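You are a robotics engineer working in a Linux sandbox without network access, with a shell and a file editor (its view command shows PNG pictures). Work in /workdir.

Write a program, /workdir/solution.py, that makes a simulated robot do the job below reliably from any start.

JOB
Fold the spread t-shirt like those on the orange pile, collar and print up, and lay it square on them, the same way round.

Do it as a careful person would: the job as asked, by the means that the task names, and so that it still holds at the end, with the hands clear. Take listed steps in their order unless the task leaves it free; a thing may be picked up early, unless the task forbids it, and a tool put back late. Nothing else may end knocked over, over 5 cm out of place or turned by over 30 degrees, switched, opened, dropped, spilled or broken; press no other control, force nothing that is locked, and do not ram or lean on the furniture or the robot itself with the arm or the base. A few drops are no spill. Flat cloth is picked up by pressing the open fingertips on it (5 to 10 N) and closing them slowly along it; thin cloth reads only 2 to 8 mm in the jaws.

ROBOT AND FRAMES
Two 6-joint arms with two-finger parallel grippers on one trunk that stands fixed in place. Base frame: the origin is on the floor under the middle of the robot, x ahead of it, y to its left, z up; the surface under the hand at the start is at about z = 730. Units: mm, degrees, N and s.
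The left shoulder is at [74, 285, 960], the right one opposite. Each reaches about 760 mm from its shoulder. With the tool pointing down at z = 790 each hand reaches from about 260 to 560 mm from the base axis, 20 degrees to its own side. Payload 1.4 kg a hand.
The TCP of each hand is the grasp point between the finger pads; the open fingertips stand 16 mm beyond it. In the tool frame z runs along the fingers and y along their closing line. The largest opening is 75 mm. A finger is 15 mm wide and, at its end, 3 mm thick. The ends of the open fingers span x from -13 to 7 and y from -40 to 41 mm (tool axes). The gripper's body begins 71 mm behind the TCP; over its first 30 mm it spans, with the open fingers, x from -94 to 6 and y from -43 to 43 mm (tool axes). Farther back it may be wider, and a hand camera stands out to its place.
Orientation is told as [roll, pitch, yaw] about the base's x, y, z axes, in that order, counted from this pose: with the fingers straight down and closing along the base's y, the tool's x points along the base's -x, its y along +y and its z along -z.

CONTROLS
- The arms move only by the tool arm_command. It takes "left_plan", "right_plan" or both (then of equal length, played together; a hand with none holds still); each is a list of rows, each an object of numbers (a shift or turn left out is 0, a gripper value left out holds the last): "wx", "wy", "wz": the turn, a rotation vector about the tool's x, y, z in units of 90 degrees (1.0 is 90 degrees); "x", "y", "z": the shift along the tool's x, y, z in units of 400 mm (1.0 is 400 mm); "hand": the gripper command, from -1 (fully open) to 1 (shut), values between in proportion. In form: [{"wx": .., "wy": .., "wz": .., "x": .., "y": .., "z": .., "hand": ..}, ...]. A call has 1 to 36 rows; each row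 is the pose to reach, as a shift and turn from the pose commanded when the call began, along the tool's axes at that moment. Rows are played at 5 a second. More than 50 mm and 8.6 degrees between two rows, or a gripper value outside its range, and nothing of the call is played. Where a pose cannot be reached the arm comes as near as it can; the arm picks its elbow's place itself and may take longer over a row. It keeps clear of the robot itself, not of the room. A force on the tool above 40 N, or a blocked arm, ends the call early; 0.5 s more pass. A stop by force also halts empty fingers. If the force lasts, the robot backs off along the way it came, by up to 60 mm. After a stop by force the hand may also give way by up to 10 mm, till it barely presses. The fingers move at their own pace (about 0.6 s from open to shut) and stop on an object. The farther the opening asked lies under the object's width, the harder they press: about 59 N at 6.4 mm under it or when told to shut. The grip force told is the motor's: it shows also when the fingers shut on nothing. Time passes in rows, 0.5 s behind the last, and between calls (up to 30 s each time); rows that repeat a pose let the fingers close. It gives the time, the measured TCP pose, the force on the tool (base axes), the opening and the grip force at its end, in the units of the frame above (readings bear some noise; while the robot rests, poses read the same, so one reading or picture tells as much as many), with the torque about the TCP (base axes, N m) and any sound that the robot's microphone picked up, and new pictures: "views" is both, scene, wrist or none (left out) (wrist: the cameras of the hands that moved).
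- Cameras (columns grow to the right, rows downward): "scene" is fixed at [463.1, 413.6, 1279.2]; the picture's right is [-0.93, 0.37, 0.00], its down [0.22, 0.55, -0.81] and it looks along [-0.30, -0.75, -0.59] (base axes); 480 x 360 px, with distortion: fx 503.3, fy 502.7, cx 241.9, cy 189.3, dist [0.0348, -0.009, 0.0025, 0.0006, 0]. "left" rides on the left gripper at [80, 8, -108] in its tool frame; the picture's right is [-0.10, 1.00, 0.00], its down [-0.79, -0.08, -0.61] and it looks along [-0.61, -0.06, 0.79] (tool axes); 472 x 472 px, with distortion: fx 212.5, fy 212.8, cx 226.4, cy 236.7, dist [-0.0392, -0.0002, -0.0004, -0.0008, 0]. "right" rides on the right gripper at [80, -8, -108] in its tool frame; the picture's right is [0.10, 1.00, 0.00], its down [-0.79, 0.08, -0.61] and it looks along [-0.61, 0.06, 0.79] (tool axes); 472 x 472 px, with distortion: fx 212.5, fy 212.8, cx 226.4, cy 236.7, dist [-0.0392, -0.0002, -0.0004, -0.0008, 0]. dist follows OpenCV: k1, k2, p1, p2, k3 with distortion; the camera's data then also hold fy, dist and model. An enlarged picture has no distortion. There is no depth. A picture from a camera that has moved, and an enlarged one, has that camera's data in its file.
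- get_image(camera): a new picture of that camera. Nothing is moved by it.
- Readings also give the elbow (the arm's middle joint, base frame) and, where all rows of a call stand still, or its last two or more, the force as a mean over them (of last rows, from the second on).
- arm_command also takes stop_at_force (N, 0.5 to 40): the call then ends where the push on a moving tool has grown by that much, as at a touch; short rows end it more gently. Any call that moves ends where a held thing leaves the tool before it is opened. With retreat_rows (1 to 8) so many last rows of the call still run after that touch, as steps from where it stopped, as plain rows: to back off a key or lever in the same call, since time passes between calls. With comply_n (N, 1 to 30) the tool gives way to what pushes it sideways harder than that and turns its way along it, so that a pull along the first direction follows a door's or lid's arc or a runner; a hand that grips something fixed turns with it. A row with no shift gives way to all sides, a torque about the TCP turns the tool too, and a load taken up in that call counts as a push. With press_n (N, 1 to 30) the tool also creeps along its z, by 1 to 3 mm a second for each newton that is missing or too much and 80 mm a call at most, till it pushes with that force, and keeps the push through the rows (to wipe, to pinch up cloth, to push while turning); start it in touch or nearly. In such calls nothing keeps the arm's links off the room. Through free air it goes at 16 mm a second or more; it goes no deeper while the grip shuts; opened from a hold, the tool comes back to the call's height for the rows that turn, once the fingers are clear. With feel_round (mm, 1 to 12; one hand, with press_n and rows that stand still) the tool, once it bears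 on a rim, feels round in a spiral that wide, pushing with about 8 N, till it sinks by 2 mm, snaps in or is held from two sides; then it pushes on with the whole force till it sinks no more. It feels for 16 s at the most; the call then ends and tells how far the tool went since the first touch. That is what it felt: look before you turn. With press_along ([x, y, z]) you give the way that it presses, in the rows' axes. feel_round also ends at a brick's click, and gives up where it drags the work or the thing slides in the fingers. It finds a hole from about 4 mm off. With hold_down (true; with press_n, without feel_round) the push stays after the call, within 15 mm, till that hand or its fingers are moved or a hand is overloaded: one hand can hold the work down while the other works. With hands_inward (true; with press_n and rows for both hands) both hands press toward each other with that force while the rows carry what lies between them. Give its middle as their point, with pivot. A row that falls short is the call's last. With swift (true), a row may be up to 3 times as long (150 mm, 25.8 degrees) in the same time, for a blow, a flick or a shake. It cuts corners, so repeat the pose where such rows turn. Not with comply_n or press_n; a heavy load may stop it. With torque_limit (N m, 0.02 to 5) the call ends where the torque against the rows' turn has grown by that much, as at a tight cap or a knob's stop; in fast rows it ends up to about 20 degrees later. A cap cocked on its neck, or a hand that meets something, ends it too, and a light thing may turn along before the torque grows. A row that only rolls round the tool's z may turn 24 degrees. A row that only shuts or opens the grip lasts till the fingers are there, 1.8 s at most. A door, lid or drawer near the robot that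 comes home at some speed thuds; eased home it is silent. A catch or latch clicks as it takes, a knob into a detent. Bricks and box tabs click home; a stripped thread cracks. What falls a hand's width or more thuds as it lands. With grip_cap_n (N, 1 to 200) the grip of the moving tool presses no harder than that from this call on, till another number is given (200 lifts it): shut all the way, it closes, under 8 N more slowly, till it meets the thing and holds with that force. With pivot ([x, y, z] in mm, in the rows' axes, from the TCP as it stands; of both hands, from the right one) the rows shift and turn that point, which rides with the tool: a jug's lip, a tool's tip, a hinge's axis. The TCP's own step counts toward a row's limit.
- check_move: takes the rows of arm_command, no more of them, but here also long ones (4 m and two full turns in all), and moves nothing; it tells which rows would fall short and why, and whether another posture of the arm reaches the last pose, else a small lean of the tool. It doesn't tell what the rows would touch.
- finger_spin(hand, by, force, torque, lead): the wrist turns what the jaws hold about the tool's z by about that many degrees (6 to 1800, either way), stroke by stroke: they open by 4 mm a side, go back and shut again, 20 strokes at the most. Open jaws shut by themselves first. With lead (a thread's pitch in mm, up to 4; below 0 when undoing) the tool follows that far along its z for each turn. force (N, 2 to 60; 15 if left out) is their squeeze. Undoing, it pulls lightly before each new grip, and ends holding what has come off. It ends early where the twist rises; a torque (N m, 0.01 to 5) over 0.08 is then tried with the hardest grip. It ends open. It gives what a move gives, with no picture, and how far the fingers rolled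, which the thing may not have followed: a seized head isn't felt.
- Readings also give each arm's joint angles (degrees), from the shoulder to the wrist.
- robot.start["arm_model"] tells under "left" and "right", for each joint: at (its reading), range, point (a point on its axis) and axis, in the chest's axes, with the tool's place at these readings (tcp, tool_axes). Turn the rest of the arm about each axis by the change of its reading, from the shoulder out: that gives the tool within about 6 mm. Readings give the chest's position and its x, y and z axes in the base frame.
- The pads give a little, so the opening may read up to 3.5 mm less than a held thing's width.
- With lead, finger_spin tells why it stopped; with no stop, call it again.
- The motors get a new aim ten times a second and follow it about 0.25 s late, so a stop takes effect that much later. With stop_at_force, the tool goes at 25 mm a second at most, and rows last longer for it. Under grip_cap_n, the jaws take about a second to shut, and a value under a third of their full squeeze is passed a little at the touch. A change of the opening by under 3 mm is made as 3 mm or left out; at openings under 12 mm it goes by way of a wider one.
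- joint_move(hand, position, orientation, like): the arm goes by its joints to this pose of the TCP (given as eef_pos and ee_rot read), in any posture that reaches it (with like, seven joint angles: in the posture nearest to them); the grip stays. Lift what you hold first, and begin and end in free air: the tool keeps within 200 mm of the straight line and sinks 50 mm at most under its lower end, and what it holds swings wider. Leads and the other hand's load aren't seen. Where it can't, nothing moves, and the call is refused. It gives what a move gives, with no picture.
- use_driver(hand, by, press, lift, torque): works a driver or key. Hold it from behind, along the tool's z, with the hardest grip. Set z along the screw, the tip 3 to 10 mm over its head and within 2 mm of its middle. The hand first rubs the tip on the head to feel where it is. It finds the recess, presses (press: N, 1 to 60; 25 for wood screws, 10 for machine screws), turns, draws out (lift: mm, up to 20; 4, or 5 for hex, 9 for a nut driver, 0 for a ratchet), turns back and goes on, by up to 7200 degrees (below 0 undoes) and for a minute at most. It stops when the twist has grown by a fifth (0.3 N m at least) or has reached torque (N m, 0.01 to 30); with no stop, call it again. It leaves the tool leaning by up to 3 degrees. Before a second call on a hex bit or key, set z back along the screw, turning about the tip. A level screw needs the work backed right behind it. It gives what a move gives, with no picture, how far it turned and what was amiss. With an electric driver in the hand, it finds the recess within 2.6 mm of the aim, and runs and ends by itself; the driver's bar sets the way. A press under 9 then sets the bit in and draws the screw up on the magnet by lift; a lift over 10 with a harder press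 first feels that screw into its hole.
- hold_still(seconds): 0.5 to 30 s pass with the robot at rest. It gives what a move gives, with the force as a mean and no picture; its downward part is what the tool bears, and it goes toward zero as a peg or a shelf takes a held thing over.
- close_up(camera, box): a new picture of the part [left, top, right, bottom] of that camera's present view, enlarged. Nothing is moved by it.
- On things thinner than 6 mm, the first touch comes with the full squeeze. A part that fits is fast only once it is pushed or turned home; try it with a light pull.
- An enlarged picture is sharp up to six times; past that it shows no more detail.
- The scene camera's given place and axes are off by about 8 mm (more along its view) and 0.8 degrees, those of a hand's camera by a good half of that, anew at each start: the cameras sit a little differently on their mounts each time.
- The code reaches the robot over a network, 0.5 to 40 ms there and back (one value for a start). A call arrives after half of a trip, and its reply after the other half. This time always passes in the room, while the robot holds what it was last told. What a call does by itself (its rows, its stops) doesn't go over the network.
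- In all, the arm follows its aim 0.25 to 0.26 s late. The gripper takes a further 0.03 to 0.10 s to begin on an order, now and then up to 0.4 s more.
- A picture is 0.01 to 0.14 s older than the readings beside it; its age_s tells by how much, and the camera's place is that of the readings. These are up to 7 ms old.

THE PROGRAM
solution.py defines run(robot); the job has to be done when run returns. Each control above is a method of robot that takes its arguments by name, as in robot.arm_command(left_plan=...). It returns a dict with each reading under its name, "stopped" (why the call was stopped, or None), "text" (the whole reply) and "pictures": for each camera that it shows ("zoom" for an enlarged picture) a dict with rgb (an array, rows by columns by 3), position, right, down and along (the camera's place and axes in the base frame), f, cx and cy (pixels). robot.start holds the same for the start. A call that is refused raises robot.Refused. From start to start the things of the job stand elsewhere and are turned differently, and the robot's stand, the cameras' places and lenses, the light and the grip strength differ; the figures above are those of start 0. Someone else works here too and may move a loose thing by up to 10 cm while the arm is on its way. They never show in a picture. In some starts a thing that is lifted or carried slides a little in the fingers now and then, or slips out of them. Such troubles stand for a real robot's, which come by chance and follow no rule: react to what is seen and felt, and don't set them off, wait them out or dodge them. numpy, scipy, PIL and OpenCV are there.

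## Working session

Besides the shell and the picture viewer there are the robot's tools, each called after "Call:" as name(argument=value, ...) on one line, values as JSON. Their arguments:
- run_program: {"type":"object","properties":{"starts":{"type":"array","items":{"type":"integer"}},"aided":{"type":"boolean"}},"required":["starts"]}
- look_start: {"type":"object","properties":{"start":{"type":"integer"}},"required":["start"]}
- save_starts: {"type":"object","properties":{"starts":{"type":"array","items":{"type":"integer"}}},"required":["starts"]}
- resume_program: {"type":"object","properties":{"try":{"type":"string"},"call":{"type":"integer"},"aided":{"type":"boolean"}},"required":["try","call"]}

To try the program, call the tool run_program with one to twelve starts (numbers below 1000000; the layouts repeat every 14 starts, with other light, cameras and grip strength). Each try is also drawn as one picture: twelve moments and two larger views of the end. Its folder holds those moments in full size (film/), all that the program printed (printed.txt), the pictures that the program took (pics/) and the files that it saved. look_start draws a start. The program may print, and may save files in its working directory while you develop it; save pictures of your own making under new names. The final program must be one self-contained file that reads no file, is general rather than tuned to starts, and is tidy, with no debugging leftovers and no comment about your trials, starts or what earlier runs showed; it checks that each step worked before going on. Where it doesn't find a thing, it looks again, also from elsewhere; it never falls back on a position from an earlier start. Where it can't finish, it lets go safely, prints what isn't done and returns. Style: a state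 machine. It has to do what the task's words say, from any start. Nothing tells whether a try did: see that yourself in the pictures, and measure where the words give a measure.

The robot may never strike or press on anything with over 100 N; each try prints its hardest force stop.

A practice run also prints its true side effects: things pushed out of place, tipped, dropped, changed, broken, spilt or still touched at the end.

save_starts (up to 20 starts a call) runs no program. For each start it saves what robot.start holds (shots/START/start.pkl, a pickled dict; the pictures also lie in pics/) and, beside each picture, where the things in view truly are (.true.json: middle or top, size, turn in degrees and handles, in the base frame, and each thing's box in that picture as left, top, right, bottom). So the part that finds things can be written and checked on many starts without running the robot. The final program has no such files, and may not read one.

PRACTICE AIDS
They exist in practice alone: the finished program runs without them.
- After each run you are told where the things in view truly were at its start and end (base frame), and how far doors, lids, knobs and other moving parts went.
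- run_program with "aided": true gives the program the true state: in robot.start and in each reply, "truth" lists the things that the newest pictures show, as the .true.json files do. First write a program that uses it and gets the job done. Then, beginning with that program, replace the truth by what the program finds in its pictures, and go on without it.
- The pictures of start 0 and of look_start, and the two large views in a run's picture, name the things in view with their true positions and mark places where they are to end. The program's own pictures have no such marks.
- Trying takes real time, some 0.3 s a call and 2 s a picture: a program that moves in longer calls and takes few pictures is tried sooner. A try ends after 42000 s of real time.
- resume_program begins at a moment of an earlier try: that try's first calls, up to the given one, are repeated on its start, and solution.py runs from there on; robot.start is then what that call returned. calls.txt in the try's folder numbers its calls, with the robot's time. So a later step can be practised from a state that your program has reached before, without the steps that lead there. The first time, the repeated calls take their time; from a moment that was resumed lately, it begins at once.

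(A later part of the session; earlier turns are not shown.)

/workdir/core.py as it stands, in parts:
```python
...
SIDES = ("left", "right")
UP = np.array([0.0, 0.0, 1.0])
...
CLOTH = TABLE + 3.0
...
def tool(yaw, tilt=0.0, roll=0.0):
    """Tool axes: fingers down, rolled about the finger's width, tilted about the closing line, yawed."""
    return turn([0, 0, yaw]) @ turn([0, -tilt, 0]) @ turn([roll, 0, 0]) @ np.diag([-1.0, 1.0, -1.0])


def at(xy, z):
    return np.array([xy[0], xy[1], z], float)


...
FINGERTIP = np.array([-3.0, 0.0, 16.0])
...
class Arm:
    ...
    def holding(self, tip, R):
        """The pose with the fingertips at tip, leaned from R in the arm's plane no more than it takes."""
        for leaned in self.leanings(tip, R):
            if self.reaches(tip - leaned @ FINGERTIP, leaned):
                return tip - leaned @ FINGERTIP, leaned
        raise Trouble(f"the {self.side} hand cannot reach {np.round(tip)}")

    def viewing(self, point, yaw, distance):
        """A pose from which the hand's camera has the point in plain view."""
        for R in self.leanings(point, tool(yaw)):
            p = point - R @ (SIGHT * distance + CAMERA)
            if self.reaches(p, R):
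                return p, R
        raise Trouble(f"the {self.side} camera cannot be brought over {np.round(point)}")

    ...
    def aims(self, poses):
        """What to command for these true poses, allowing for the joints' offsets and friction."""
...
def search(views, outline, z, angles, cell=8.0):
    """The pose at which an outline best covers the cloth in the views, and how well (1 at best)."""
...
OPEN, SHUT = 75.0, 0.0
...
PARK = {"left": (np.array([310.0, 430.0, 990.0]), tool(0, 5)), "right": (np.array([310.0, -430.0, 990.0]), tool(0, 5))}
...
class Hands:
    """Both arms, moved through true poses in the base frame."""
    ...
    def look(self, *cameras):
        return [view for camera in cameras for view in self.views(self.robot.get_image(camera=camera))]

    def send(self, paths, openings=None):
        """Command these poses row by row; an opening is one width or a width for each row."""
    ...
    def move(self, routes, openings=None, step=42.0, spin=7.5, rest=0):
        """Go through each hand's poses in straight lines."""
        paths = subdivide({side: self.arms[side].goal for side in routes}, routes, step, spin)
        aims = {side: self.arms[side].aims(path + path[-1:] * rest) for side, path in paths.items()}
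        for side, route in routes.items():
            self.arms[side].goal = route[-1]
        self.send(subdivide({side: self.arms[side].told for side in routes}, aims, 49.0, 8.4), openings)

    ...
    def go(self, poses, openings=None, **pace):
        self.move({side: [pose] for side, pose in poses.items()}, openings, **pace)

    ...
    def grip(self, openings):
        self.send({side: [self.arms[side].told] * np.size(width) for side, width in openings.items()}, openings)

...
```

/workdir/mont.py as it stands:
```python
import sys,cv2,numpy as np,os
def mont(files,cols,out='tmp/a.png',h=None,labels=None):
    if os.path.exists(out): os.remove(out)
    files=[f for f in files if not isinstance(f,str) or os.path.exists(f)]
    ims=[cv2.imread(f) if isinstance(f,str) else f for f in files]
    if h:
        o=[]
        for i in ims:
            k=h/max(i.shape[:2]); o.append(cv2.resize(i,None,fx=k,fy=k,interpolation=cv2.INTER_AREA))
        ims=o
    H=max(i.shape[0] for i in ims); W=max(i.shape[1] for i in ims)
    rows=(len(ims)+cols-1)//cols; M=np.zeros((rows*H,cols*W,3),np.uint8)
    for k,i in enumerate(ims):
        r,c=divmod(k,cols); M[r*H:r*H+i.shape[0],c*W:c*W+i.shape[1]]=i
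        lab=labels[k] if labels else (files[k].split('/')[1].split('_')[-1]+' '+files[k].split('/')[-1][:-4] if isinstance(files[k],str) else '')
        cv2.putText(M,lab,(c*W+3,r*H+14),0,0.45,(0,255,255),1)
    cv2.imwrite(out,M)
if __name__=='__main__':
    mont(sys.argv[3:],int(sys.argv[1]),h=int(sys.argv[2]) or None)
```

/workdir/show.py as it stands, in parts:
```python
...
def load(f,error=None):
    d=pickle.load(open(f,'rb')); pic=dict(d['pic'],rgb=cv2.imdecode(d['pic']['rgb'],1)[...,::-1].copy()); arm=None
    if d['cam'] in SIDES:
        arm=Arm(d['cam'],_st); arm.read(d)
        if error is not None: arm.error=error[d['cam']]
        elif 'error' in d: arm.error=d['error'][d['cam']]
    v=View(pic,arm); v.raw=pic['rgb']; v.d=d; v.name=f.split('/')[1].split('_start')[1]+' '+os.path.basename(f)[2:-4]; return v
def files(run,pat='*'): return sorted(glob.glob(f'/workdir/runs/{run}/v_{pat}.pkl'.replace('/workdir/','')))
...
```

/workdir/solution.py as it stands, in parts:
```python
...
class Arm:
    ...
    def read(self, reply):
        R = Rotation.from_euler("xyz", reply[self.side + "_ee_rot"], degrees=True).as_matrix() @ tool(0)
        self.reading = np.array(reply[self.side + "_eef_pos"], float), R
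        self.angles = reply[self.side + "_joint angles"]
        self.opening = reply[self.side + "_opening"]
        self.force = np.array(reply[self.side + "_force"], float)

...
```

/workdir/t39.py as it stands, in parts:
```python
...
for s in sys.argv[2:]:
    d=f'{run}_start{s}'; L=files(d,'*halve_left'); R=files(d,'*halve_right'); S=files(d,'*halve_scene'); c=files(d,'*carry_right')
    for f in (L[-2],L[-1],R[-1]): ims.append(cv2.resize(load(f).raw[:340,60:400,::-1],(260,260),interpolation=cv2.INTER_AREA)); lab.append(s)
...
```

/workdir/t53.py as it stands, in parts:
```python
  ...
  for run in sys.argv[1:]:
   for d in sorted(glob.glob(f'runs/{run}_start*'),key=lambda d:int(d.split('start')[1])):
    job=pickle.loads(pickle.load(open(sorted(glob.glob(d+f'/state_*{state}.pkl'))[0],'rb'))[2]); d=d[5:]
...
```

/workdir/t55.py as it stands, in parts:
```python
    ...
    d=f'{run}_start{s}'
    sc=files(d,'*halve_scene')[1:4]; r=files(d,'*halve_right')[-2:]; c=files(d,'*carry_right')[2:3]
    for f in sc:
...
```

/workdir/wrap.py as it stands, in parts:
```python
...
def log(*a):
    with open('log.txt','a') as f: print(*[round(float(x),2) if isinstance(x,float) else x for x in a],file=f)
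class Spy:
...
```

View /workdir/tmp/a.png

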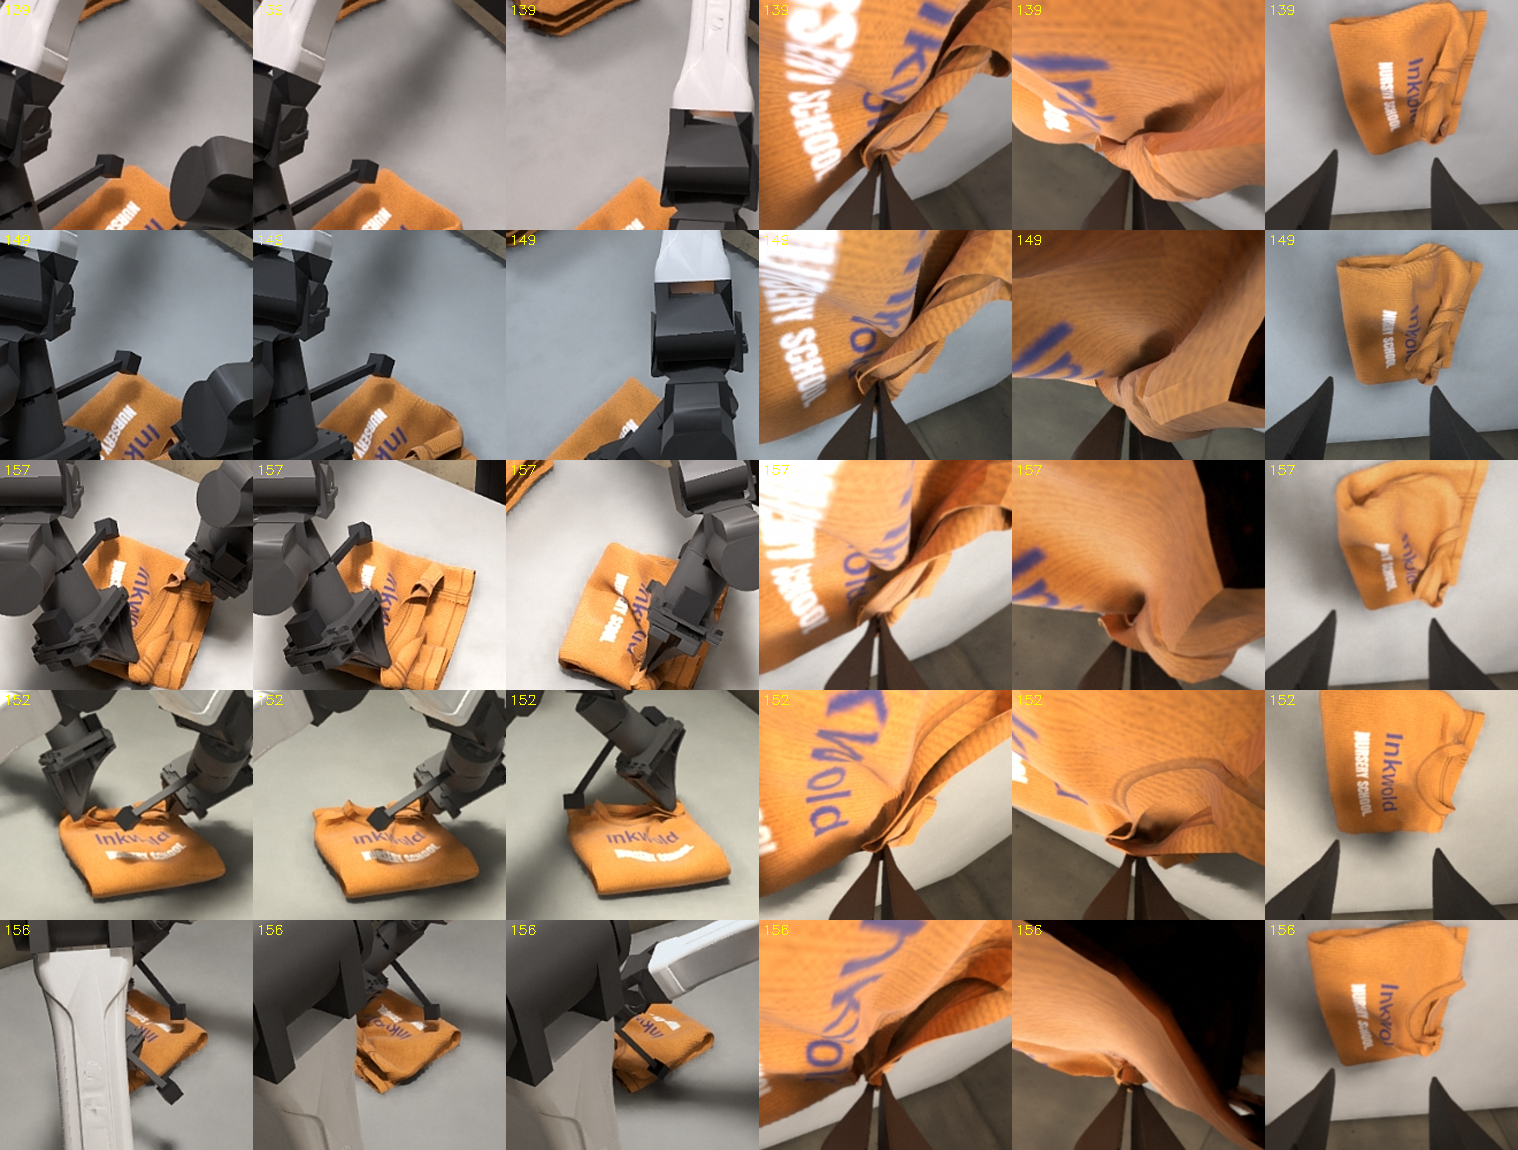

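```bash
cd /workdir; cat > t56.py <<'E'
# left camera at the halving's landing, with the bundle's neck number: t56.py RUN...
from show import *
ims=[];lab=[]
for run in sys.argv[1:]:
  for d in sorted(glob.glob(f'runs/{run}_start*'),key=lambda d:int(d.split('start')[1])):
    d=d[5:]; c=files(d,'*carry_right')
    if len(c)<3: continue
    vs=[v for v in map(load,files(d,'*halve_left')[-3:]) if v.arm.opening<10]; v=vs[-1]
    t=[t for t in load(c[2]).d['truth'] if 'neck' in t][0]; n=np.linalg.norm(np.array(t['neck'][:2])-np.array(t['corners'])[:,:2].mean(0))
    ims.append(cv2.resize(v.raw[0:290,60:410,::-1],(250,207))); lab.append('%s n%d'%(d.replace('_start',' '),n))
mont(ims,6,labels=lab)
E
python t56.py 050 053; grep -h "grips" runs/050_start*/log.txt runs/053_start*/log.txt
```

```text
  > grips [35.1 58.3] [5.9 4. ] [ 36.9 -61.4] [-6.5  9.1]
  > grips [37.4 63.6] [-5.8  4.1] [ 38.4 -60.8] [-11.7   6.9]
  > grips [35.1 62.5] [-3.4  1.3] [ 45.4 -67.1] [-6.3 11.8]
  > grips [41.5 77.9] [-0.2  1.5] [ 34.  -51.5] [-12.6   8.4]
  > grips [33.4 57.3] [-7.9  2.3] [ 39.1 -63. ] [-13.8   0.8]
  > grips [35.5 56.4] [-5.2  3.1] [ 40.8 -66.3] [-8.1  8.1]
  > grips [35.2 62.8] [1.8 3.6] [ 37.8 -65.7] [-0.4  8.4]
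  > grips [36.6 65.1] [-5.3  4.4] [ 37.4 -63.1] [-10.    6.5]
  > grips [38.2 61.7] [0.2 8.8] [ 36.6 -56.5] [-22.5   0.5]
  > grips [35.  56.3] [-3.   3.9] [ 37.3 -62.7] [-13.   -0.1]
  > grips [34.1 64.5] [-7.6  5.9] [ 36.4 -60.4] [-16.9   1.7]
  > grips [36.  58.1] [-2.1  4.5] [ 37.9 -57.9] [-5.7 11.4]
  > grips [38.5 54.8] [-2.  4.] [ 33.2 -59.9] [-15.2   0.4]
  > grips [35.9 60.6] [-6.6  3.8] [ 40.5 -66.5] [-10.1   2.1]
  > grips [38.1 36.5] [3.4 3.3] [ 43.8 -49.8] [0. 0.]
  > grips [33.1 54.4] [-1.1  6.4] [ 34.9 -58.3] [-23.7  -3.8]
  > grips [36.4 56. ] [4.  4.2] [ 41.5 -59.6] [-4.4  4. ]
  > grips [38.8 69.7] [-6.8  3.5] [ 39.1 -61.7] [-15.3   7.3]
  > grips [32.7 55.6] [-7.7  1.6] [ 38.4 -64.8] [-21.9  -3.8]
  > grips [36.9 63. ] [-5.   2.2] [ 40.4 -65.2] [-14.   3.]
  > grips [39.2 59.9] [-7.  10.1] [ 37.  -52.3] [-11.   13.4]
  > grips [38.7 55.4] [-0.1  7.5] [ 36.  -57.8] [-15.7   8.1]
  > grips [35.9 44.4] [-1.   5.3] [ 40.6 -61.9] [-16.1   3.9]
```

View /workdir/tmp/a.png

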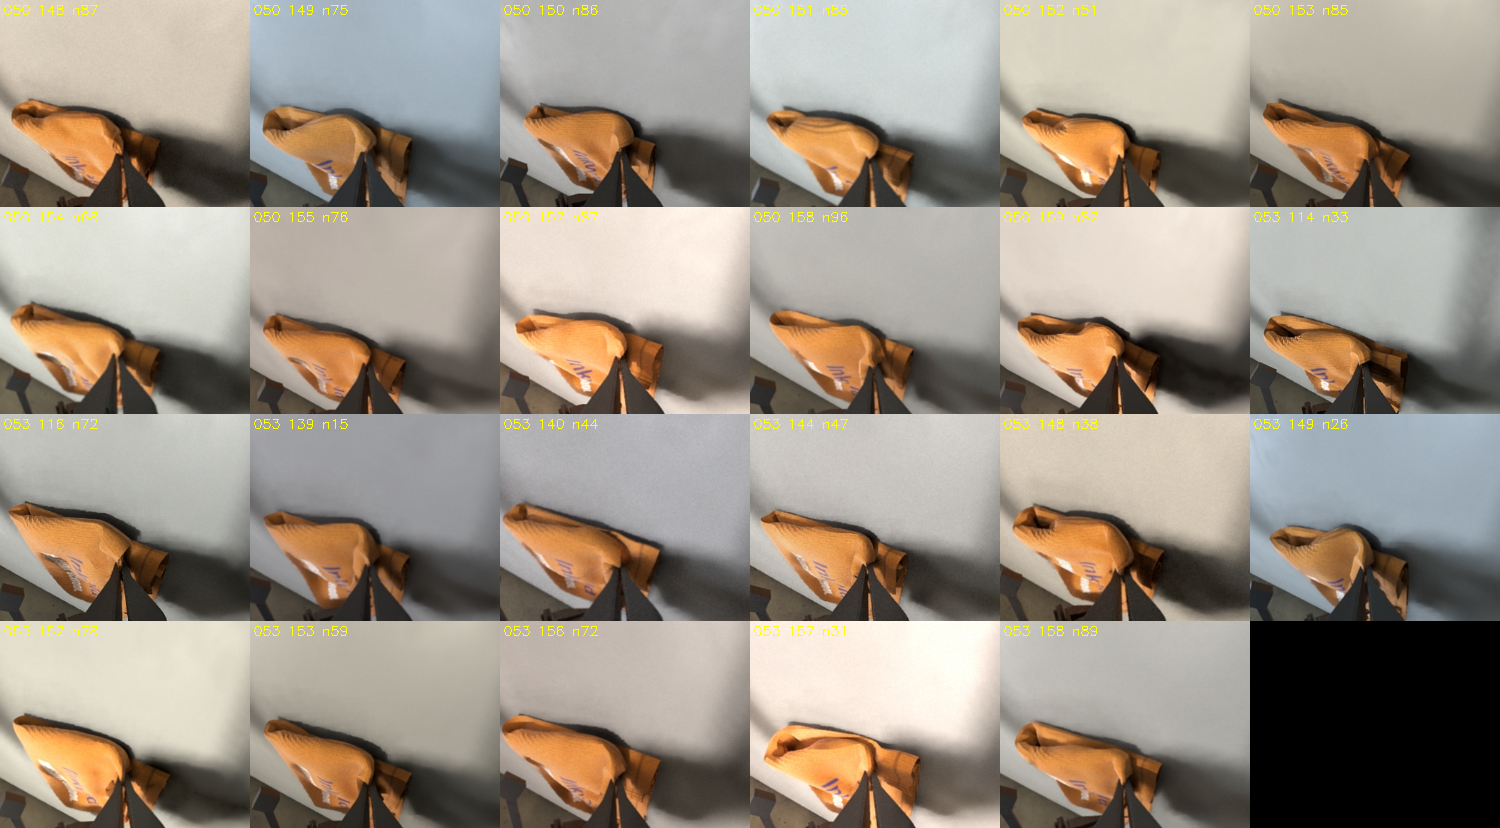

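```bash
cd /workdir && ls runs/049_start157/pics | grep png | tr '\n' ' '; echo; awk '{printf "%s:%s:%s ",$1,$2,substr($4,1,3)}' runs/049_start157/calls.txt; echo; echo; awk '{printf "%s:%s:%s ",$1,$2,substr($4,1,3)}' runs/049_start156/calls.txt; echo; ls runs/049_start156/pics | grep png | tr '\n' ' '; echo; grep -A8 "> hem" runs/050_start152/log.txt | cut -c1-200;  awk '{printf "%s:%s:%s ",$1,$2,substr($4,1,3)}' runs/050_start152/calls.txt; cat runs/049_start157/pics/030_left.json | head -c 600
```

```text
000_left.png 000_right.png 000_scene.png 002_left.png 003_right.png 004_scene.png 006_left.png 007_right.png 010_left.png 011_right.png 013_right.png 016_right.png 018_left.png 019_right.png 020_scene.png 031_left.png 032_right.png 033_scene.png 036_left.png 037_right.png 044_left.png 045_right.png 058_left.png 059_right.png 060_scene.png 062_left.png 063_right.png 070_left.png 071_right.png 081_left.png 082_right.png 083_scene.png 087_left.png 092_left.png 098_right.png 105_right.png 110_left.png 119_right.png 121_right.png 123_right.png 125_right.png 128_right.png 140_right.png 146_right.png 149_right.png 180_right.png 182_right.png 
1:1.5:arm 2:1.5:get 3:1.5:get 4:1.5:get 5:4.1:arm 6:4.2:get 7:4.2:get 8:8.1:arm 9:8.1:get 10:8.1:get 11:10.7:arm 12:10.7:get 13:13.1:arm 14:13.1:get 15:15.9:arm 16:15.9:get 17:15.9:get 18:15.9:get 19:18.4:arm 20:19.5:arm 21:20.2:arm 22:21.1:arm 23:21.8:arm 24:24.3:arm 25:25.4:arm 26:27.9:arm 27:27.9:get 28:27.9:get 29:27.9:get 30:28.1:che 31:30.4:arm 32:30.4:get 33:30.4:get 34:31.8:arm 35:32.5:arm 36:33.2:arm 37:34.5:arm 38:35.2:arm 39:35.2:get 40:35.2:get 41:56.2:arm 42:56.9:arm 43:58.2:arm 44:62.9:arm 45:67.2:arm 46:68.5:arm 47:70.2:arm 48:74.0:arm 49:74.0:get 50:74.0:get 51:74.0:get 52:78.2:arm 53:78.3:get 54:78.3:get 55:79.1:arm 56:79.8:arm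 57:80.5:arm 58:81.6:arm 59:82.3:arm 60:82.3:get 61:82.3:get 62:84.4:arm 63:85.1:arm 64:88.6:arm 65:89.5:arm 66:91.4:arm 67:95.3:arm 68:95.4:get 69:95.4:get 70:95.4:get 71:97.8:arm 72:100.5:arm 73:100.5:get 74:101.3:arm 75:102.0:arm 76:102.7:arm 77:104.0:arm 78:104.0:get 79:105.6:arm 80:106.3:arm 81:108.4:arm 82:111.8:arm 83:111.8:get 84:113.0:arm 85:113.7:arm 86:114.4:arm 87:115.7:arm 88:116.6:arm 89:116.6:get 90:118.7:arm 91:119.4:arm 92:124.3:arm 93:124.3:get 94:126.5:arm 95:127.4:arm 96:129.2:arm 97:130.8:arm 98:132.6:arm 99:135.5:arm 100:135.5:get 101:137.9:arm 102:137.9:get 103:140.4:arm 104:140.4:get 105:142.6:arm 106:142.6:get 107:145.4:arm 108:145.4:get 109:146.2:arm 110:146.9:arm 111:147.6:arm 112:148.7:arm 113:149.4:arm 114:150.1:arm 115:151.2:arm 116:152.9:arm 117:153.7:arm 118:159.4:arm 119:159.4:get 120:162.7:arm 121:163.8:arm 122:165.9:arm 123:169.4:arm 124:169.4:get 125:171.8:arm 126:171.8:get 127:174.0:arm 128:174.9:arm 129:175.6:arm 130:176.5:arm 131:177.2:arm 132:178.9:arm 133:180.0:arm 134:181.1:arm 135:182.0:arm 136:182.7:arm 137:183.6:arm 138:184.3:arm 139:186.1:arm 140:187.2:arm 141:190.1:arm 142:191.0:arm 143:191.7:arm 144:192.8:arm 145:194.5:arm 146:195.6:arm 147:200.5:arm 148:201.4:arm 149:202.1:arm 150:203.2:arm 151:204.9:arm 152:206.0:arm 153:209.2:arm 154:209.2:get 155:211.5:arm 156:211.5:get 157:213.7:arm 

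1:1.6:arm 2:1.6:get 3:1.6:get 4:1.6:get 5:4.5:arm 6:4.5:get 7:4.5:get 8:8.5:arm 9:8.5:get 10:8.5:get 11:11.1:arm 12:11.1:get 13:13.6:arm 14:13.6:get 15:16.1:arm 16:16.2:get 17:16.2:get 18:16.2:get 19:18.7:arm 20:19.8:arm 21:20.5:arm 22:21.6:arm 23:22.4:arm 24:24.6:arm 25:25.9:arm 26:28.6:arm 27:28.6:get 28:28.6:get 29:28.7:get 30:28.8:che 31:31.2:arm 32:31.2:get 33:31.2:get 34:32.5:arm 35:33.2:arm 36:34.0:arm 37:35.3:arm 38:35.3:get 39:35.3:get 40:42.9:arm 41:43.6:arm 42:45.2:arm 43:49.7:arm 44:54.0:arm 45:55.5:arm 46:57.2:arm 47:60.9:arm 48:60.9:get 49:60.9:get 50:61.0:get 51:65.2:arm 52:65.2:get 53:65.3:get 54:66.6:arm 55:67.3:arm 56:68.0:arm 57:69.1:arm 58:69.8:arm 59:70.6:arm 60:70.6:get 61:70.6:get 62:73.2:arm 63:73.9:arm 64:77.0:arm 65:77.9:arm 66:79.8:arm 67:83.6:arm 68:83.6:get 69:83.6:get 70:83.6:get 71:86.1:arm 72:88.8:arm 73:88.8:get 74:90.1:arm 75:90.8:arm 76:91.5:arm 77:92.9:arm 78:92.9:get 79:94.4:arm 80:95.2:arm 81:96.1:arm 82:97.2:arm 83:98.9:arm 84:98.9:get 85:99.9:arm 86:100.7:arm 87:101.4:arm 88:102.7:arm 89:103.4:arm 90:103.5:get 91:105.0:arm 92:105.7:arm 93:107.8:arm 94:111.2:arm 95:111.2:get 96:112.1:arm 97:112.8:arm 98:113.5:arm 99:114.8:arm 100:114.8:get 101:116.9:arm 102:117.6:arm 103:118.7:arm 104:119.9:arm 105:121.7:arm 106:121.7:get 107:122.5:arm 108:123.3:arm 109:124.0:arm 110:125.3:arm 111:125.3:get 112:126.9:arm 113:127.6:arm 114:132.7:arm 115:132.7:get 116:134.8:arm 117:135.8:arm 118:137.5:arm 119:139.2:arm 120:140.9:arm 121:144.0:arm 122:144.0:get 123:146.5:arm 124:146.5:get 125:149.0:arm 126:149.1:get 127:151.2:arm 128:151.2:get 129:154.0:arm 130:154.0:get 131:154.8:arm 132:155.5:arm 133:156.2:arm 134:157.3:arm 135:158.1:arm 136:158.8:arm 137:159.9:arm 138:161.6:arm 139:162.3:arm 140:167.6:arm 141:167.6:get 142:171.2:arm 143:172.1:arm 144:174.2:arm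 145:177.6:arm 146:177.6:get 147:179.9:arm 148:179.9:get 149:182.2:arm 150:183.1:arm 151:183.8:arm 152:184.7:arm 153:185.4:arm 154:187.2:arm 155:188.2:arm 156:189.3:arm 157:190.2:arm 158:190.9:arm 159:191.8:arm 160:192.5:arm 161:194.2:arm 162:195.2:arm 163:198.1:arm 164:199.0:arm 165:199.8:arm 166:200.7:arm 167:202.4:arm 168:203.3:arm 169:208.2:arm 170:209.2:arm 171:209.9:arm 172:210.8:arm 173:211.5:arm 174:213.2:arm 175:214.2:arm 176:217.1:arm 177:217.2:get 178:219.5:arm 179:219.5:get 180:221.7:arm 
000_left.png 000_right.png 000_scene.png 002_left.png 003_right.png 004_scene.png 006_left.png 007_right.png 010_left.png 011_right.png 013_right.png 016_right.png 018_left.png 019_right.png 020_scene.png 031_left.png 032_right.png 033_scene.png 036_left.png 037_right.png 043_left.png 044_right.png 057_left.png 058_right.png 059_scene.png 061_left.png 062_right.png 070_left.png 071_right.png 080_left.png 081_right.png 082_scene.png 086_left.png 091_left.png 098_left.png 105_left.png 111_right.png 117_right.png 124_right.png 130_right.png 135_left.png 143_right.png 145_right.png 148_right.png 150_right.png 152_right.png 165_right.png 171_right.png 173_right.png 205_right.png 207_right.png 
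  > hem [494.9  95.9  90.2] [ 3.3 -4.1 -2.2] [1.] 85
  #107 t117.0 r753 l tip[427,69,753] err[2,1,0] told[-6,6,-11] F[1,-1,2] op 2.6/22 | r tip[561,64,753] err[-5,1,0] told[8,2,-6] F[-4,-2,2] op 3.2/33 
      T mid [498  19 743] top 771 neck [496  63 760] hem [467 102 520 110] slv [472  49 470 -22]
      T mid [500  20 743] top 771 neck [498  64 761] hem [468 103 522 112] slv [474  51 473 -21]
  #111 t118.1 r774 l tip[426,70,752] err[2,2,-2] told[-5,5,-9] F[1,0,2] op 35.4/0 | r tip[569,68,756] err[2,4,3] told[0,-1,-9] F[1,0,1] op 36.0/0 
      T mid [503  19 744] top 780 neck [501  61 772] hem [470 105 527 112] slv [476  51 475 -21]
  #114 t120.0 r803 l tip[428,73,867] err[4,-3,4] told[-2,0,7] F[0,2,-2] op 35.7/0 | r tip[567,73,858] err[1,2,-4] told[1,-4,17] F[-1,0,-1] op 36.2/0 
      T mid [503  20 744] top 785 neck [501  77 766] hem [469 105 526 112] slv [476  51 475 -22]
  #115 t121.7 r811 l tip[434,219,925] err[6,-3,-2] told[-6,8,-1] F[-4,0,-1] op 35.7/0 
1:1.4:arm 2:1.4:get 3:1.5:get 4:1.6:get 5:4.3:arm 6:4.3:get 7:4.4:get 8:8.2:arm 9:8.2:get 10:8.2:get 11:10.5:arm 12:10.5:get 13:13.0:arm 14:13.0:get 15:15.8:arm 16:15.9:get 17:15.9:get 18:16.0:get 19:18.7:arm 20:19.8:arm 21:20.6:arm 22:21.9:arm 23:24.7:arm 24:26.0:arm 25:28.6:arm 26:28.6:get 27:28.7:get 28:28.8:get 29:29.0:che 30:31.3:arm 31:31.4:get 32:31.4:get 33:32.8:arm 34:33.5:arm 35:34.3:arm 36:35.6:arm 37:35.7:get 38:35.7:get 39:42.6:arm 40:43.3:arm 41:43.4:get 42:43.4:get 43:44.8:arm 44:49.4:arm 45:49.4:get 46:53.8:arm 47:53.9:get 48:53.9:get 49:54.0:get 50:55.9:arm 51:57.8:arm 52:61.5:arm 53:61.5:get 54:61.6:get 55:61.7:get 56:66.0:arm 57:66.0:get 58:66.1:get 59:67.5:arm 60:68.2:arm 61:69.1:arm 62:70.2:arm 63:71.0:arm 64:71.8:arm 65:71.8:get 66:71.8:get 67:74.0:arm 68:74.8:arm 69:74.8:get 70:74.9:get 71:78.5:arm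 72:78.5:get 73:78.6:get 74:78.6:get 75:79.7:arm 76:79.7:get 77:79.8:get 78:81.8:arm 79:85.6:arm 80:85.7:get 81:85.7:get 82:85.8:get 83:88.3:arm 84:91.0:arm 85:91.1:get 86:91.9:arm 87:92.7:arm 88:93.4:arm 89:94.8:arm 90:94.8:get 91:96.5:arm 92:97.3:arm 93:97.3:get 94:99.6:arm 95:103.0:arm 96:103.0:get 97:104.3:arm 98:105.1:arm 99:105.9:arm 100:107.2:arm 101:107.3:get 102:108.9:arm 103:109.6:arm 104:109.7:get 105:114.7:arm 106:114.7:get 107:117.0:arm 108:117.0:get 109:117.1:get 110:117.1:get 111:118.1:arm 112:118.1:get 113:118.2:get 114:120.0:arm 115:121.7:arm 116:123.5:arm 117:127.0:arm 118:127.1:get 119:129.6:arm 120:129.6:get 121:132.6:arm 122:132.7:get 123:134.8:arm 124:134.9:get 125:137.7:arm 126:137.8:get 127:138.6:arm 128:139.4:arm 129:140.1:arm 130:141.3:arm 131:142.0:arm 132:142.8:arm 133:142.8:get 134:144.0:arm 135:145.8:arm 136:146.5:arm 137:146.6:get 138:152.7:arm 139:152.8:get 140:156.4:arm 141:156.4:get 142:156.5:get 143:157.5:arm 144:159.6:arm 145:163.0:arm 146:163.0:get 147:165.4:arm 148:165.4:get 149:167.9:arm 150:168.9:arm 151:169.6:arm 152:170.6:arm 153:172.3:arm 154:173.3:arm 155:174.4:arm 156:175.4:arm 157:176.2:arm 158:177.1:arm 159:178.9:arm 160:179.8:arm 161:182.8:arm 162:183.8:arm 163:184.5:arm 164:185.8:arm 165:186.5:arm 166:187.3:arm 167:188.0:arm 168:189.8:arm 169:190.7:arm 170:195.7:arm 171:196.7:arm 172:197.5:arm 173:198.5:arm 174:199.2:arm 175:200.0:arm 176:201.8:arm 177:202.7:arm 178:205.7:arm 179:205.7:get 180:208.1:arm 181:208.2:get 182:210.6:arm 183:210.6:get cat: runs/049_start157/pics/030_left.json: No such file or directory
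```

```bash
cd /workdir && cat > rel.py <<'E'
"""Release variants, resumed at the halving's landing."""
import os,re,pickle,numpy as np
from core import *
import wrap as W
class J: pass
def release(hands,opening,along,path):
    arms=hands.arms; f=np.array([0,1.,0])
    goals={s:arms[s].goal for s in SIDES}
    def at_(s,y,z): p,R=goals[s]; return arms[s].holding(p+R@FINGERTIP+f*y+UP*z,R)
    if along:
        sh=np.linspace(0,1,4)[1:]
        hands.send({s:arms[s].aims([at_(s,along[s][0]*k,along[s][1]*k) for k in sh]) for s in SIDES},{s:opening*sh for s in SIDES})
        for s in SIDES: arms[s].goal=at_(s,*along[s])
    else: hands.grip(dict.fromkeys(SIDES,opening))
    hands.look('left','right')
    hands.move({s:[at_(s,*q) for q in path] for s in SIDES},step=20.0)
V={0:(36,None,[(7.5,25),(15,25),(16.5,35),(7.5,110)]),
   1:(36,{'left':(16,0),'right':(16,9)},[(42,10),(50,35),(30,110)]),
   2:(18,None,[(10,8),(45,8),(50,35),(30,110)]),
   3:(60,{'left':(10,10),'right':(26,15)},[(55,14),(62,40),(40,110)]),
   4:(18,None,[(0,30),(0,110)]),
   }
def main(robot,k):
    spy=W.Spy(robot); hands=Hands(spy); j=J(); j.arms=hands.arms; spy.job=j; spy.state='rel'; W.log('variant',k,V[k])
    m=(hands.arms['left'].tip+hands.arms['right'].tip)/2
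    hands.look('left','right','scene')
    release(hands,*V[k])
    l=hands.arms['left']; hands.go({'left':l.holding(l.tip+(0,150,60),tool(-10))}); hands.go({'left':PARK['left']})
    for yaw,ahead in ((0,0),(45,40)):
        hands.go({'right':hands.arms['right'].viewing(at(m[:2]-(0,50+ahead),CLOTH),yaw,290)},{'right':OPEN},rest=1); hands.look('right')
E
cat > tmp/sol_rel.py <<'E'
import sys,os,re; sys.path.insert(0,'/workdir')
import rel
def run(robot):
    n=int(re.search(r'(\d+)_start',os.getcwd()).group(1))
    rel.main(robot,(n-54)%4)
E
cp tmp/sol_rel.py solution.py
```

```text
(no output)
```

Call:
resume_program(try="049_start157", call=94, aided=true)

```text
start 157: the program ran to its end; ended at 137 s after 13 calls; force stops 0; side effects: none; picture: runs/054_start157/film.png
truly, at the start (base frame, mm): orange t-shirt middle [526.0, 87.0, 732.0], its own corners (two of the hem, then the upper outer ends) [[709.0, -90.0, 732.0], [750.0, 209.0, 732.0], [458.0, 329.0, 733.0], [395.0, -127.0, 733.0]], the middle of its top edge [348.0, 112.0, 732.0], 100% lying open; folded orange t-shirt middle [412.0, -321.0, 781.0], turned -90.0 degrees; folded orange t-shirt middle [418.0, -323.0, 760.0], turned -89.0 degrees; folded orange t-shirt middle [412.0, -318.0, 740.0], turned -91.0 degrees
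truly, at the end (base frame, mm): orange t-shirt middle [500.0, 17.0, 744.0], its own corners (two of the hem, then the upper outer ends) [[449.0, 99.0, 740.0], [513.0, 108.0, 740.0], [473.0, 47.0, 735.0], [479.0, -29.0, 742.0]], the middle of its top edge [503.0, 78.0, 763.0], 27% lying open; folded orange t-shirt middle [412.0, -321.0, 781.0], turned -90.0 degrees; folded orange t-shirt middle [418.0, -323.0, 760.0], turned -89.0 degrees; folded orange t-shirt middle [412.0, -318.0, 740.0], turned -91.0 degrees
```

```bash
cd /workdir && ls runs | tail -3 && cat solution.py && cut -c1-200 runs/054_start157/log.txt
```

```text
053_start157
053_start158
054_start157
import sys,os,re; sys.path.insert(0,'/workdir')
import rel
def run(robot):
    n=int(re.search(r'(\d+)_start',os.getcwd()).group(1))
    rel.main(robot,(n-54)%4)
      T mid [497  16 744] top 782 neck [498  63 763] hem [451  94 509 106] slv [471  44 477 -30]
variant 0 (36, None, [(7.5, 25), (15, 25), (16.5, 35), (7.5, 110)])
  #4 t127.5 r9 l tip[420,65,746] err[-2,2,-2] told[2,-2,2] F[-1,0,2] op 35.5/0 | r tip[572,83,770] err[7,3,4] told[-7,-3,-4] F[-4,-2,1] op 36.0/0 
      T mid [501  17 745] top 783 neck [506  65 770] hem [448  97 514 108] slv [473  47 480 -29]
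      T mid [501  17 745] top 783 neck [506  65 767] hem [449  97 514 108] slv [473  47 480 -29]
  #7 t129.7 r23 l tip[419,72,846] err[-2,1,-12] told[4,-4,23] F[0,1,-1] op 35.5/0 | r tip[571,90,863] err[6,3,-12] told[-5,-5,25] F[1,0,-2] op 36.0/0 
      T mid [500  17 744] top 791 neck [503  78 763] hem [449  99 513 108] slv [473  47 479 -29]
  #8 t131.6 r26 l tip[420,218,894] err[1,-4,-11] told[-1,9,8] F[-5,2,-1] op 35.5/0 
  #9 t133.3 r27 l tip[308,430,965] err[-6,-1,-9] told[3,0,15] F[0,0,-1] op 35.5/0 
  #10 t135.2 r28 r tip[489,-3,879] err[4,5,-10] told[-8,-6,17] F[7,4,0] op 75.0/0 
  #12 t137.3 r29 r tip[478,-19,875] err[0,2,-17] told[-4,-5,12] F[2,2,0] op 75.0/0 
```

Call:
resume_program(try="049_start157", call=94, aided=true)

```text
start 157: the program ran to its end; ended at 138 s after 13 calls; force stops 0; side effects: none; picture: runs/055_start157/film.png
truly, at the start (base frame, mm): orange t-shirt middle [526.0, 87.0, 732.0], its own corners (two of the hem, then the upper outer ends) [[709.0, -90.0, 732.0], [750.0, 209.0, 732.0], [458.0, 329.0, 733.0], [395.0, -127.0, 733.0]], the middle of its top edge [348.0, 112.0, 732.0], 100% lying open; folded orange t-shirt middle [412.0, -321.0, 781.0], turned -90.0 degrees; folded orange t-shirt middle [418.0, -323.0, 760.0], turned -89.0 degrees; folded orange t-shirt middle [412.0, -318.0, 740.0], turned -91.0 degrees
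truly, at the end (base frame, mm): orange t-shirt middle [496.0, 36.0, 743.0], its own corners (two of the hem, then the upper outer ends) [[451.0, 119.0, 741.0], [512.0, 126.0, 738.0], [470.0, 64.0, 736.0], [474.0, -11.0, 742.0]], the middle of its top edge [482.0, 128.0, 737.0], 29% lying open; folded orange t-shirt middle [412.0, -321.0, 781.0], turned -90.0 degrees; folded orange t-shirt middle [418.0, -323.0, 760.0], turned -89.0 degrees; folded orange t-shirt middle [412.0, -318.0, 740.0], turned -91.0 degrees
```

Call:
resume_program(try="049_start157", call=94, aided=true)

```text
start 157: the program ran to its end; ended at 138 s after 13 calls; force stops 0; side effects: none; picture: runs/056_start157/film.png
truly, at the start (base frame, mm): orange t-shirt middle [526.0, 87.0, 732.0], its own corners (two of the hem, then the upper outer ends) [[709.0, -90.0, 732.0], [750.0, 209.0, 732.0], [458.0, 329.0, 733.0], [395.0, -127.0, 733.0]], the middle of its top edge [348.0, 112.0, 732.0], 100% lying open; folded orange t-shirt middle [412.0, -321.0, 781.0], turned -90.0 degrees; folded orange t-shirt middle [418.0, -323.0, 760.0], turned -89.0 degrees; folded orange t-shirt middle [412.0, -318.0, 740.0], turned -91.0 degrees
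truly, at the end (base frame, mm): orange t-shirt middle [499.0, 20.0, 744.0], its own corners (two of the hem, then the upper outer ends) [[450.0, 98.0, 743.0], [509.0, 109.0, 739.0], [472.0, 46.0, 735.0], [480.0, -29.0, 742.0]], the middle of its top edge [481.0, 109.0, 744.0], 28% lying open; folded orange t-shirt middle [412.0, -321.0, 781.0], turned -90.0 degrees; folded orange t-shirt middle [418.0, -323.0, 760.0], turned -89.0 degrees; folded orange t-shirt middle [412.0, -318.0, 740.0], turned -91.0 degrees
```

Call:
resume_program(try="049_start157", call=94, aided=true)

```text
start 157: the program ran to its end; ended at 138 s after 13 calls; force stops 0; side effects: none; picture: runs/057_start157/film.png
truly, at the start (base frame, mm): orange t-shirt middle [526.0, 87.0, 732.0], its own corners (two of the hem, then the upper outer ends) [[709.0, -90.0, 732.0], [750.0, 209.0, 732.0], [458.0, 329.0, 733.0], [395.0, -127.0, 733.0]], the middle of its top edge [348.0, 112.0, 732.0], 100% lying open; folded orange t-shirt middle [412.0, -321.0, 781.0], turned -90.0 degrees; folded orange t-shirt middle [418.0, -323.0, 760.0], turned -89.0 degrees; folded orange t-shirt middle [412.0, -318.0, 740.0], turned -91.0 degrees
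truly, at the end (base frame, mm): orange t-shirt middle [501.0, 39.0, 743.0], its own corners (two of the hem, then the upper outer ends) [[446.0, 116.0, 741.0], [508.0, 129.0, 740.0], [473.0, 65.0, 736.0], [483.0, -10.0, 742.0]], the middle of its top edge [482.0, 127.0, 738.0], 29% lying open; folded orange t-shirt middle [412.0, -321.0, 781.0], turned -90.0 degrees; folded orange t-shirt middle [418.0, -323.0, 760.0], turned -89.0 degrees; folded orange t-shirt middle [412.0, -318.0, 740.0], turned -91.0 degrees
```

```bash
cd /workdir && cat > t57.py <<'E'
# release variants: t57.py DIR...
from show import *
ims=[];lab=[]
for a in sys.argv[1:]:
  for d in sorted(glob.glob(f'runs/{a}_start*')):
    d=d[5:]; var=[l for l in open(f'runs/{d}/log.txt') if l.startswith('variant')][0].split()[1]
    for f in files(d,'*rel_right')[-2:]:
        v=load(f); t=[t for t in v.d['truth'] if 'neck' in t][0]
        ims.append(cv2.resize(v.raw[10:250,110:350,::-1],None,fx=1.5,fy=1.5,interpolation=cv2.INTER_CUBIC)); lab.append('%s V%s top %d'%(d.replace('_start',' '),var,t['top_z']-730))
mont(ims,4,labels=lab)
E
python t57.py 054 055 056 057
```

```text
(no output)
```

View /workdir/tmp/a.png

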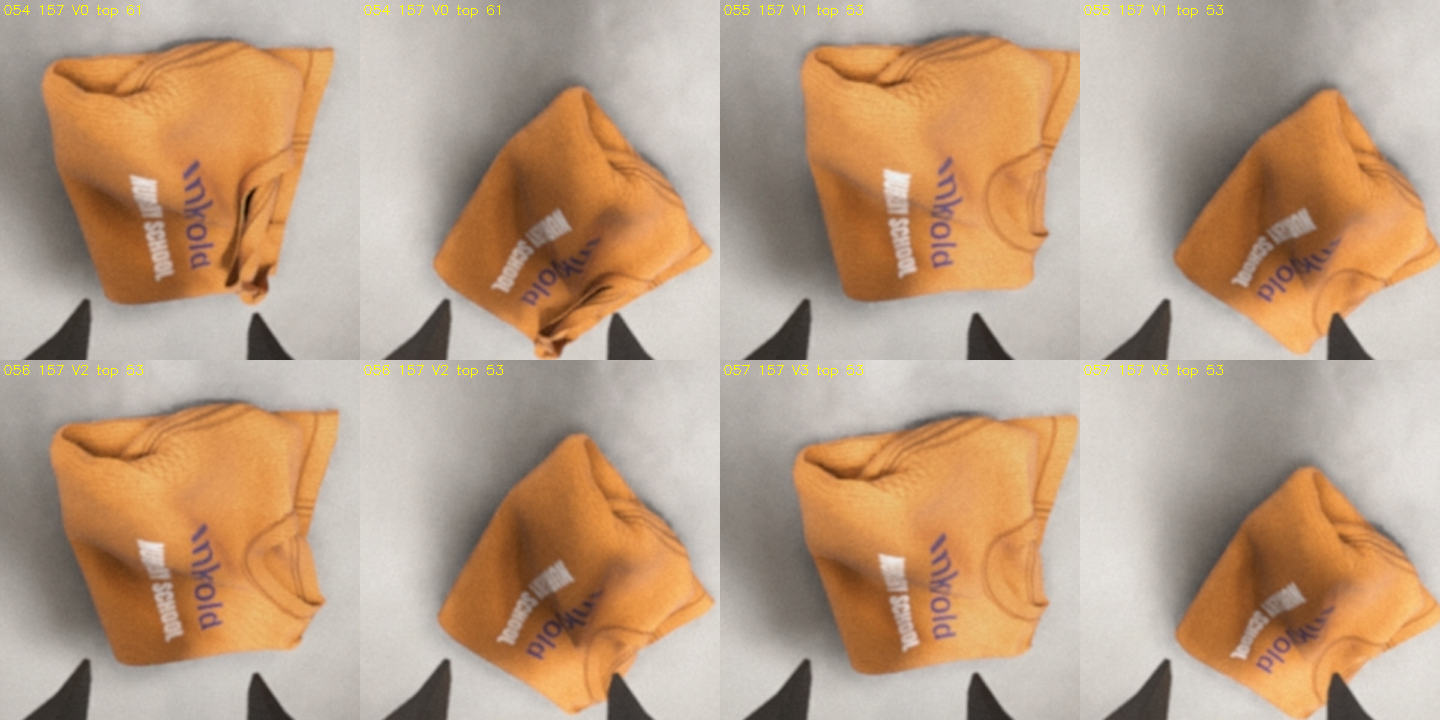

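```bash
cd /workdir && python - <<'E'
s=open('rel.py').read()
s=s.replace("   4:(18,None,[(0,30),(0,110)]),\n","   4:(18,None,[(10,14),(45,14),(50,35),(30,110)]),\n   5:(24,None,[(10,6),(55,6),(60,35),(30,110)]),\n")
open('rel.py','w').write(s)
s=open('tmp/sol_rel.py').read().replace("(n-54)%4","[0,2,4,5][(n-58)%4]")
open('tmp/sol_rel.py','w').write(s)
E
cp tmp/sol_rel.py solution.py
```

```text
(no output)
```

Call:
resume_program(try="049_start156", call=116, aided=true)

```text
start 156: the program ran to its end; ended at 145 s after 13 calls; force stops 0; side effects: none; picture: runs/058_start156/film.png
truly, at the start (base frame, mm): orange t-shirt middle [397.0, 90.0, 732.0], its own corners (two of the hem, then the upper outer ends) [[622.0, -29.0, 732.0], [578.0, 269.0, 732.0], [264.0, 303.0, 733.0], [331.0, -152.0, 733.0]], the middle of its top edge [219.0, 64.0, 732.0], 100% lying open; folded orange t-shirt middle [312.0, -321.0, 781.0], turned -90.0 degrees; folded orange t-shirt middle [318.0, -323.0, 760.0], turned -89.0 degrees; folded orange t-shirt middle [312.0, -318.0, 740.0], turned -91.0 degrees
truly, at the end (base frame, mm): orange t-shirt middle [478.0, 16.0, 744.0], its own corners (two of the hem, then the upper outer ends) [[442.0, 93.0, 741.0], [505.0, 101.0, 738.0], [428.0, 45.0, 743.0], [473.0, -8.0, 735.0]], the middle of its top edge [486.0, 78.0, 766.0], 26% lying open; folded orange t-shirt middle [312.0, -321.0, 781.0], turned -90.0 degrees; folded orange t-shirt middle [318.0, -323.0, 760.0], turned -89.0 degrees; folded orange t-shirt middle [312.0, -318.0, 740.0], turned -91.0 degrees
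```

Call:
resume_program(try="049_start156", call=116, aided=true)

```text
start 156: the program ran to its end; ended at 146 s after 13 calls; force stops 0; side effects: none; picture: runs/059_start156/film.png
truly, at the start (base frame, mm): orange t-shirt middle [397.0, 90.0, 732.0], its own corners (two of the hem, then the upper outer ends) [[622.0, -29.0, 732.0], [578.0, 269.0, 732.0], [264.0, 303.0, 733.0], [331.0, -152.0, 733.0]], the middle of its top edge [219.0, 64.0, 732.0], 100% lying open; folded orange t-shirt middle [312.0, -321.0, 781.0], turned -90.0 degrees; folded orange t-shirt middle [318.0, -323.0, 760.0], turned -89.0 degrees; folded orange t-shirt middle [312.0, -318.0, 740.0], turned -91.0 degrees
truly, at the end (base frame, mm): orange t-shirt middle [478.0, 22.0, 743.0], its own corners (two of the hem, then the upper outer ends) [[439.0, 95.0, 740.0], [500.0, 108.0, 737.0], [427.0, 47.0, 743.0], [476.0, -4.0, 735.0]], the middle of its top edge [479.0, 99.0, 761.0], 27% lying open; folded orange t-shirt middle [312.0, -321.0, 781.0], turned -90.0 degrees; folded orange t-shirt middle [318.0, -323.0, 760.0], turned -89.0 degrees; folded orange t-shirt middle [312.0, -318.0, 740.0], turned -91.0 degrees
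```

Call:
resume_program(try="049_start156", call=116, aided=true)

```text
start 156: the program ran to its end; ended at 146 s after 13 calls; force stops 0; side effects: none; picture: runs/060_start156/film.png
truly, at the start (base frame, mm): orange t-shirt middle [397.0, 90.0, 732.0], its own corners (two of the hem, then the upper outer ends) [[622.0, -29.0, 732.0], [578.0, 269.0, 732.0], [264.0, 303.0, 733.0], [331.0, -152.0, 733.0]], the middle of its top edge [219.0, 64.0, 732.0], 100% lying open; folded orange t-shirt middle [312.0, -321.0, 781.0], turned -90.0 degrees; folded orange t-shirt middle [318.0, -323.0, 760.0], turned -89.0 degrees; folded orange t-shirt middle [312.0, -318.0, 740.0], turned -91.0 degrees
truly, at the end (base frame, mm): orange t-shirt middle [477.0, 17.0, 743.0], its own corners (two of the hem, then the upper outer ends) [[439.0, 93.0, 740.0], [502.0, 103.0, 737.0], [426.0, 45.0, 743.0], [473.0, -8.0, 735.0]], the middle of its top edge [483.0, 87.0, 763.0], 27% lying open; folded orange t-shirt middle [312.0, -321.0, 781.0], turned -90.0 degrees; folded orange t-shirt middle [318.0, -323.0, 760.0], turned -89.0 degrees; folded orange t-shirt middle [312.0, -318.0, 740.0], turned -91.0 degrees
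```

Call:
resume_program(try="049_start156", call=116, aided=true)

```text
start 156: the program ran to its end; ended at 146 s after 13 calls; force stops 0; side effects: none; picture: runs/061_start156/film.png
truly, at the start (base frame, mm): orange t-shirt middle [397.0, 90.0, 732.0], its own corners (two of the hem, then the upper outer ends) [[622.0, -29.0, 732.0], [578.0, 269.0, 732.0], [264.0, 303.0, 733.0], [331.0, -152.0, 733.0]], the middle of its top edge [219.0, 64.0, 732.0], 100% lying open; folded orange t-shirt middle [312.0, -321.0, 781.0], turned -90.0 degrees; folded orange t-shirt middle [318.0, -323.0, 760.0], turned -89.0 degrees; folded orange t-shirt middle [312.0, -318.0, 740.0], turned -91.0 degrees
truly, at the end (base frame, mm): orange t-shirt middle [487.0, 54.0, 744.0], its own corners (two of the hem, then the upper outer ends) [[436.0, 122.0, 740.0], [496.0, 144.0, 738.0], [432.0, 73.0, 743.0], [487.0, 29.0, 734.0]], the middle of its top edge [485.0, 117.0, 762.0], 26% lying open; folded orange t-shirt middle [312.0, -321.0, 781.0], turned -90.0 degrees; folded orange t-shirt middle [318.0, -323.0, 760.0], turned -89.0 degrees; folded orange t-shirt middle [312.0, -318.0, 740.0], turned -91.0 degrees
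```

Call:
resume_program(try="050_start152", call=107, aided=true)

```text
start 152: the program ran to its end; ended at 128 s after 13 calls; force stops 0; side effects: none; picture: runs/062_start152/film.png
truly, at the start (base frame, mm): orange t-shirt middle [428.0, 1.0, 732.0], its own corners (two of the hem, then the upper outer ends) [[590.0, -195.0, 732.0], [664.0, 97.0, 732.0], [387.0, 249.0, 733.0], [274.0, -197.0, 733.0]], the middle of its top edge [254.0, 45.0, 732.0], 100% lying open; folded orange t-shirt middle [312.0, -421.0, 781.0], turned -90.0 degrees; folded orange t-shirt middle [318.0, -423.0, 760.0], turned -89.0 degrees; folded orange t-shirt middle [312.0, -418.0, 740.0], turned -91.0 degrees
truly, at the end (base frame, mm): orange t-shirt middle [503.0, 20.0, 744.0], its own corners (two of the hem, then the upper outer ends) [[469.0, 105.0, 745.0], [526.0, 112.0, 740.0], [475.0, 51.0, 741.0], [475.0, -21.0, 742.0]], the middle of its top edge [501.0, 78.0, 765.0], 27% lying open
```

Call:
resume_program(try="050_start152", call=107, aided=true)

```text
start 152: the program ran to its end; ended at 128 s after 13 calls; force stops 0; side effects: none; picture: runs/063_start152/film.png
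truly, at the start (base frame, mm): orange t-shirt middle [428.0, 1.0, 732.0], its own corners (two of the hem, then the upper outer ends) [[590.0, -195.0, 732.0], [664.0, 97.0, 732.0], [387.0, 249.0, 733.0], [274.0, -197.0, 733.0]], the middle of its top edge [254.0, 45.0, 732.0], 100% lying open; folded orange t-shirt middle [312.0, -421.0, 781.0], turned -90.0 degrees; folded orange t-shirt middle [318.0, -423.0, 760.0], turned -89.0 degrees; folded orange t-shirt middle [312.0, -418.0, 740.0], turned -91.0 degrees
truly, at the end (base frame, mm): orange t-shirt middle [506.0, 39.0, 743.0], its own corners (two of the hem, then the upper outer ends) [[459.0, 117.0, 746.0], [514.0, 133.0, 738.0], [474.0, 63.0, 741.0], [485.0, -8.0, 742.0]], the middle of its top edge [479.0, 126.0, 748.0], 28% lying open
```

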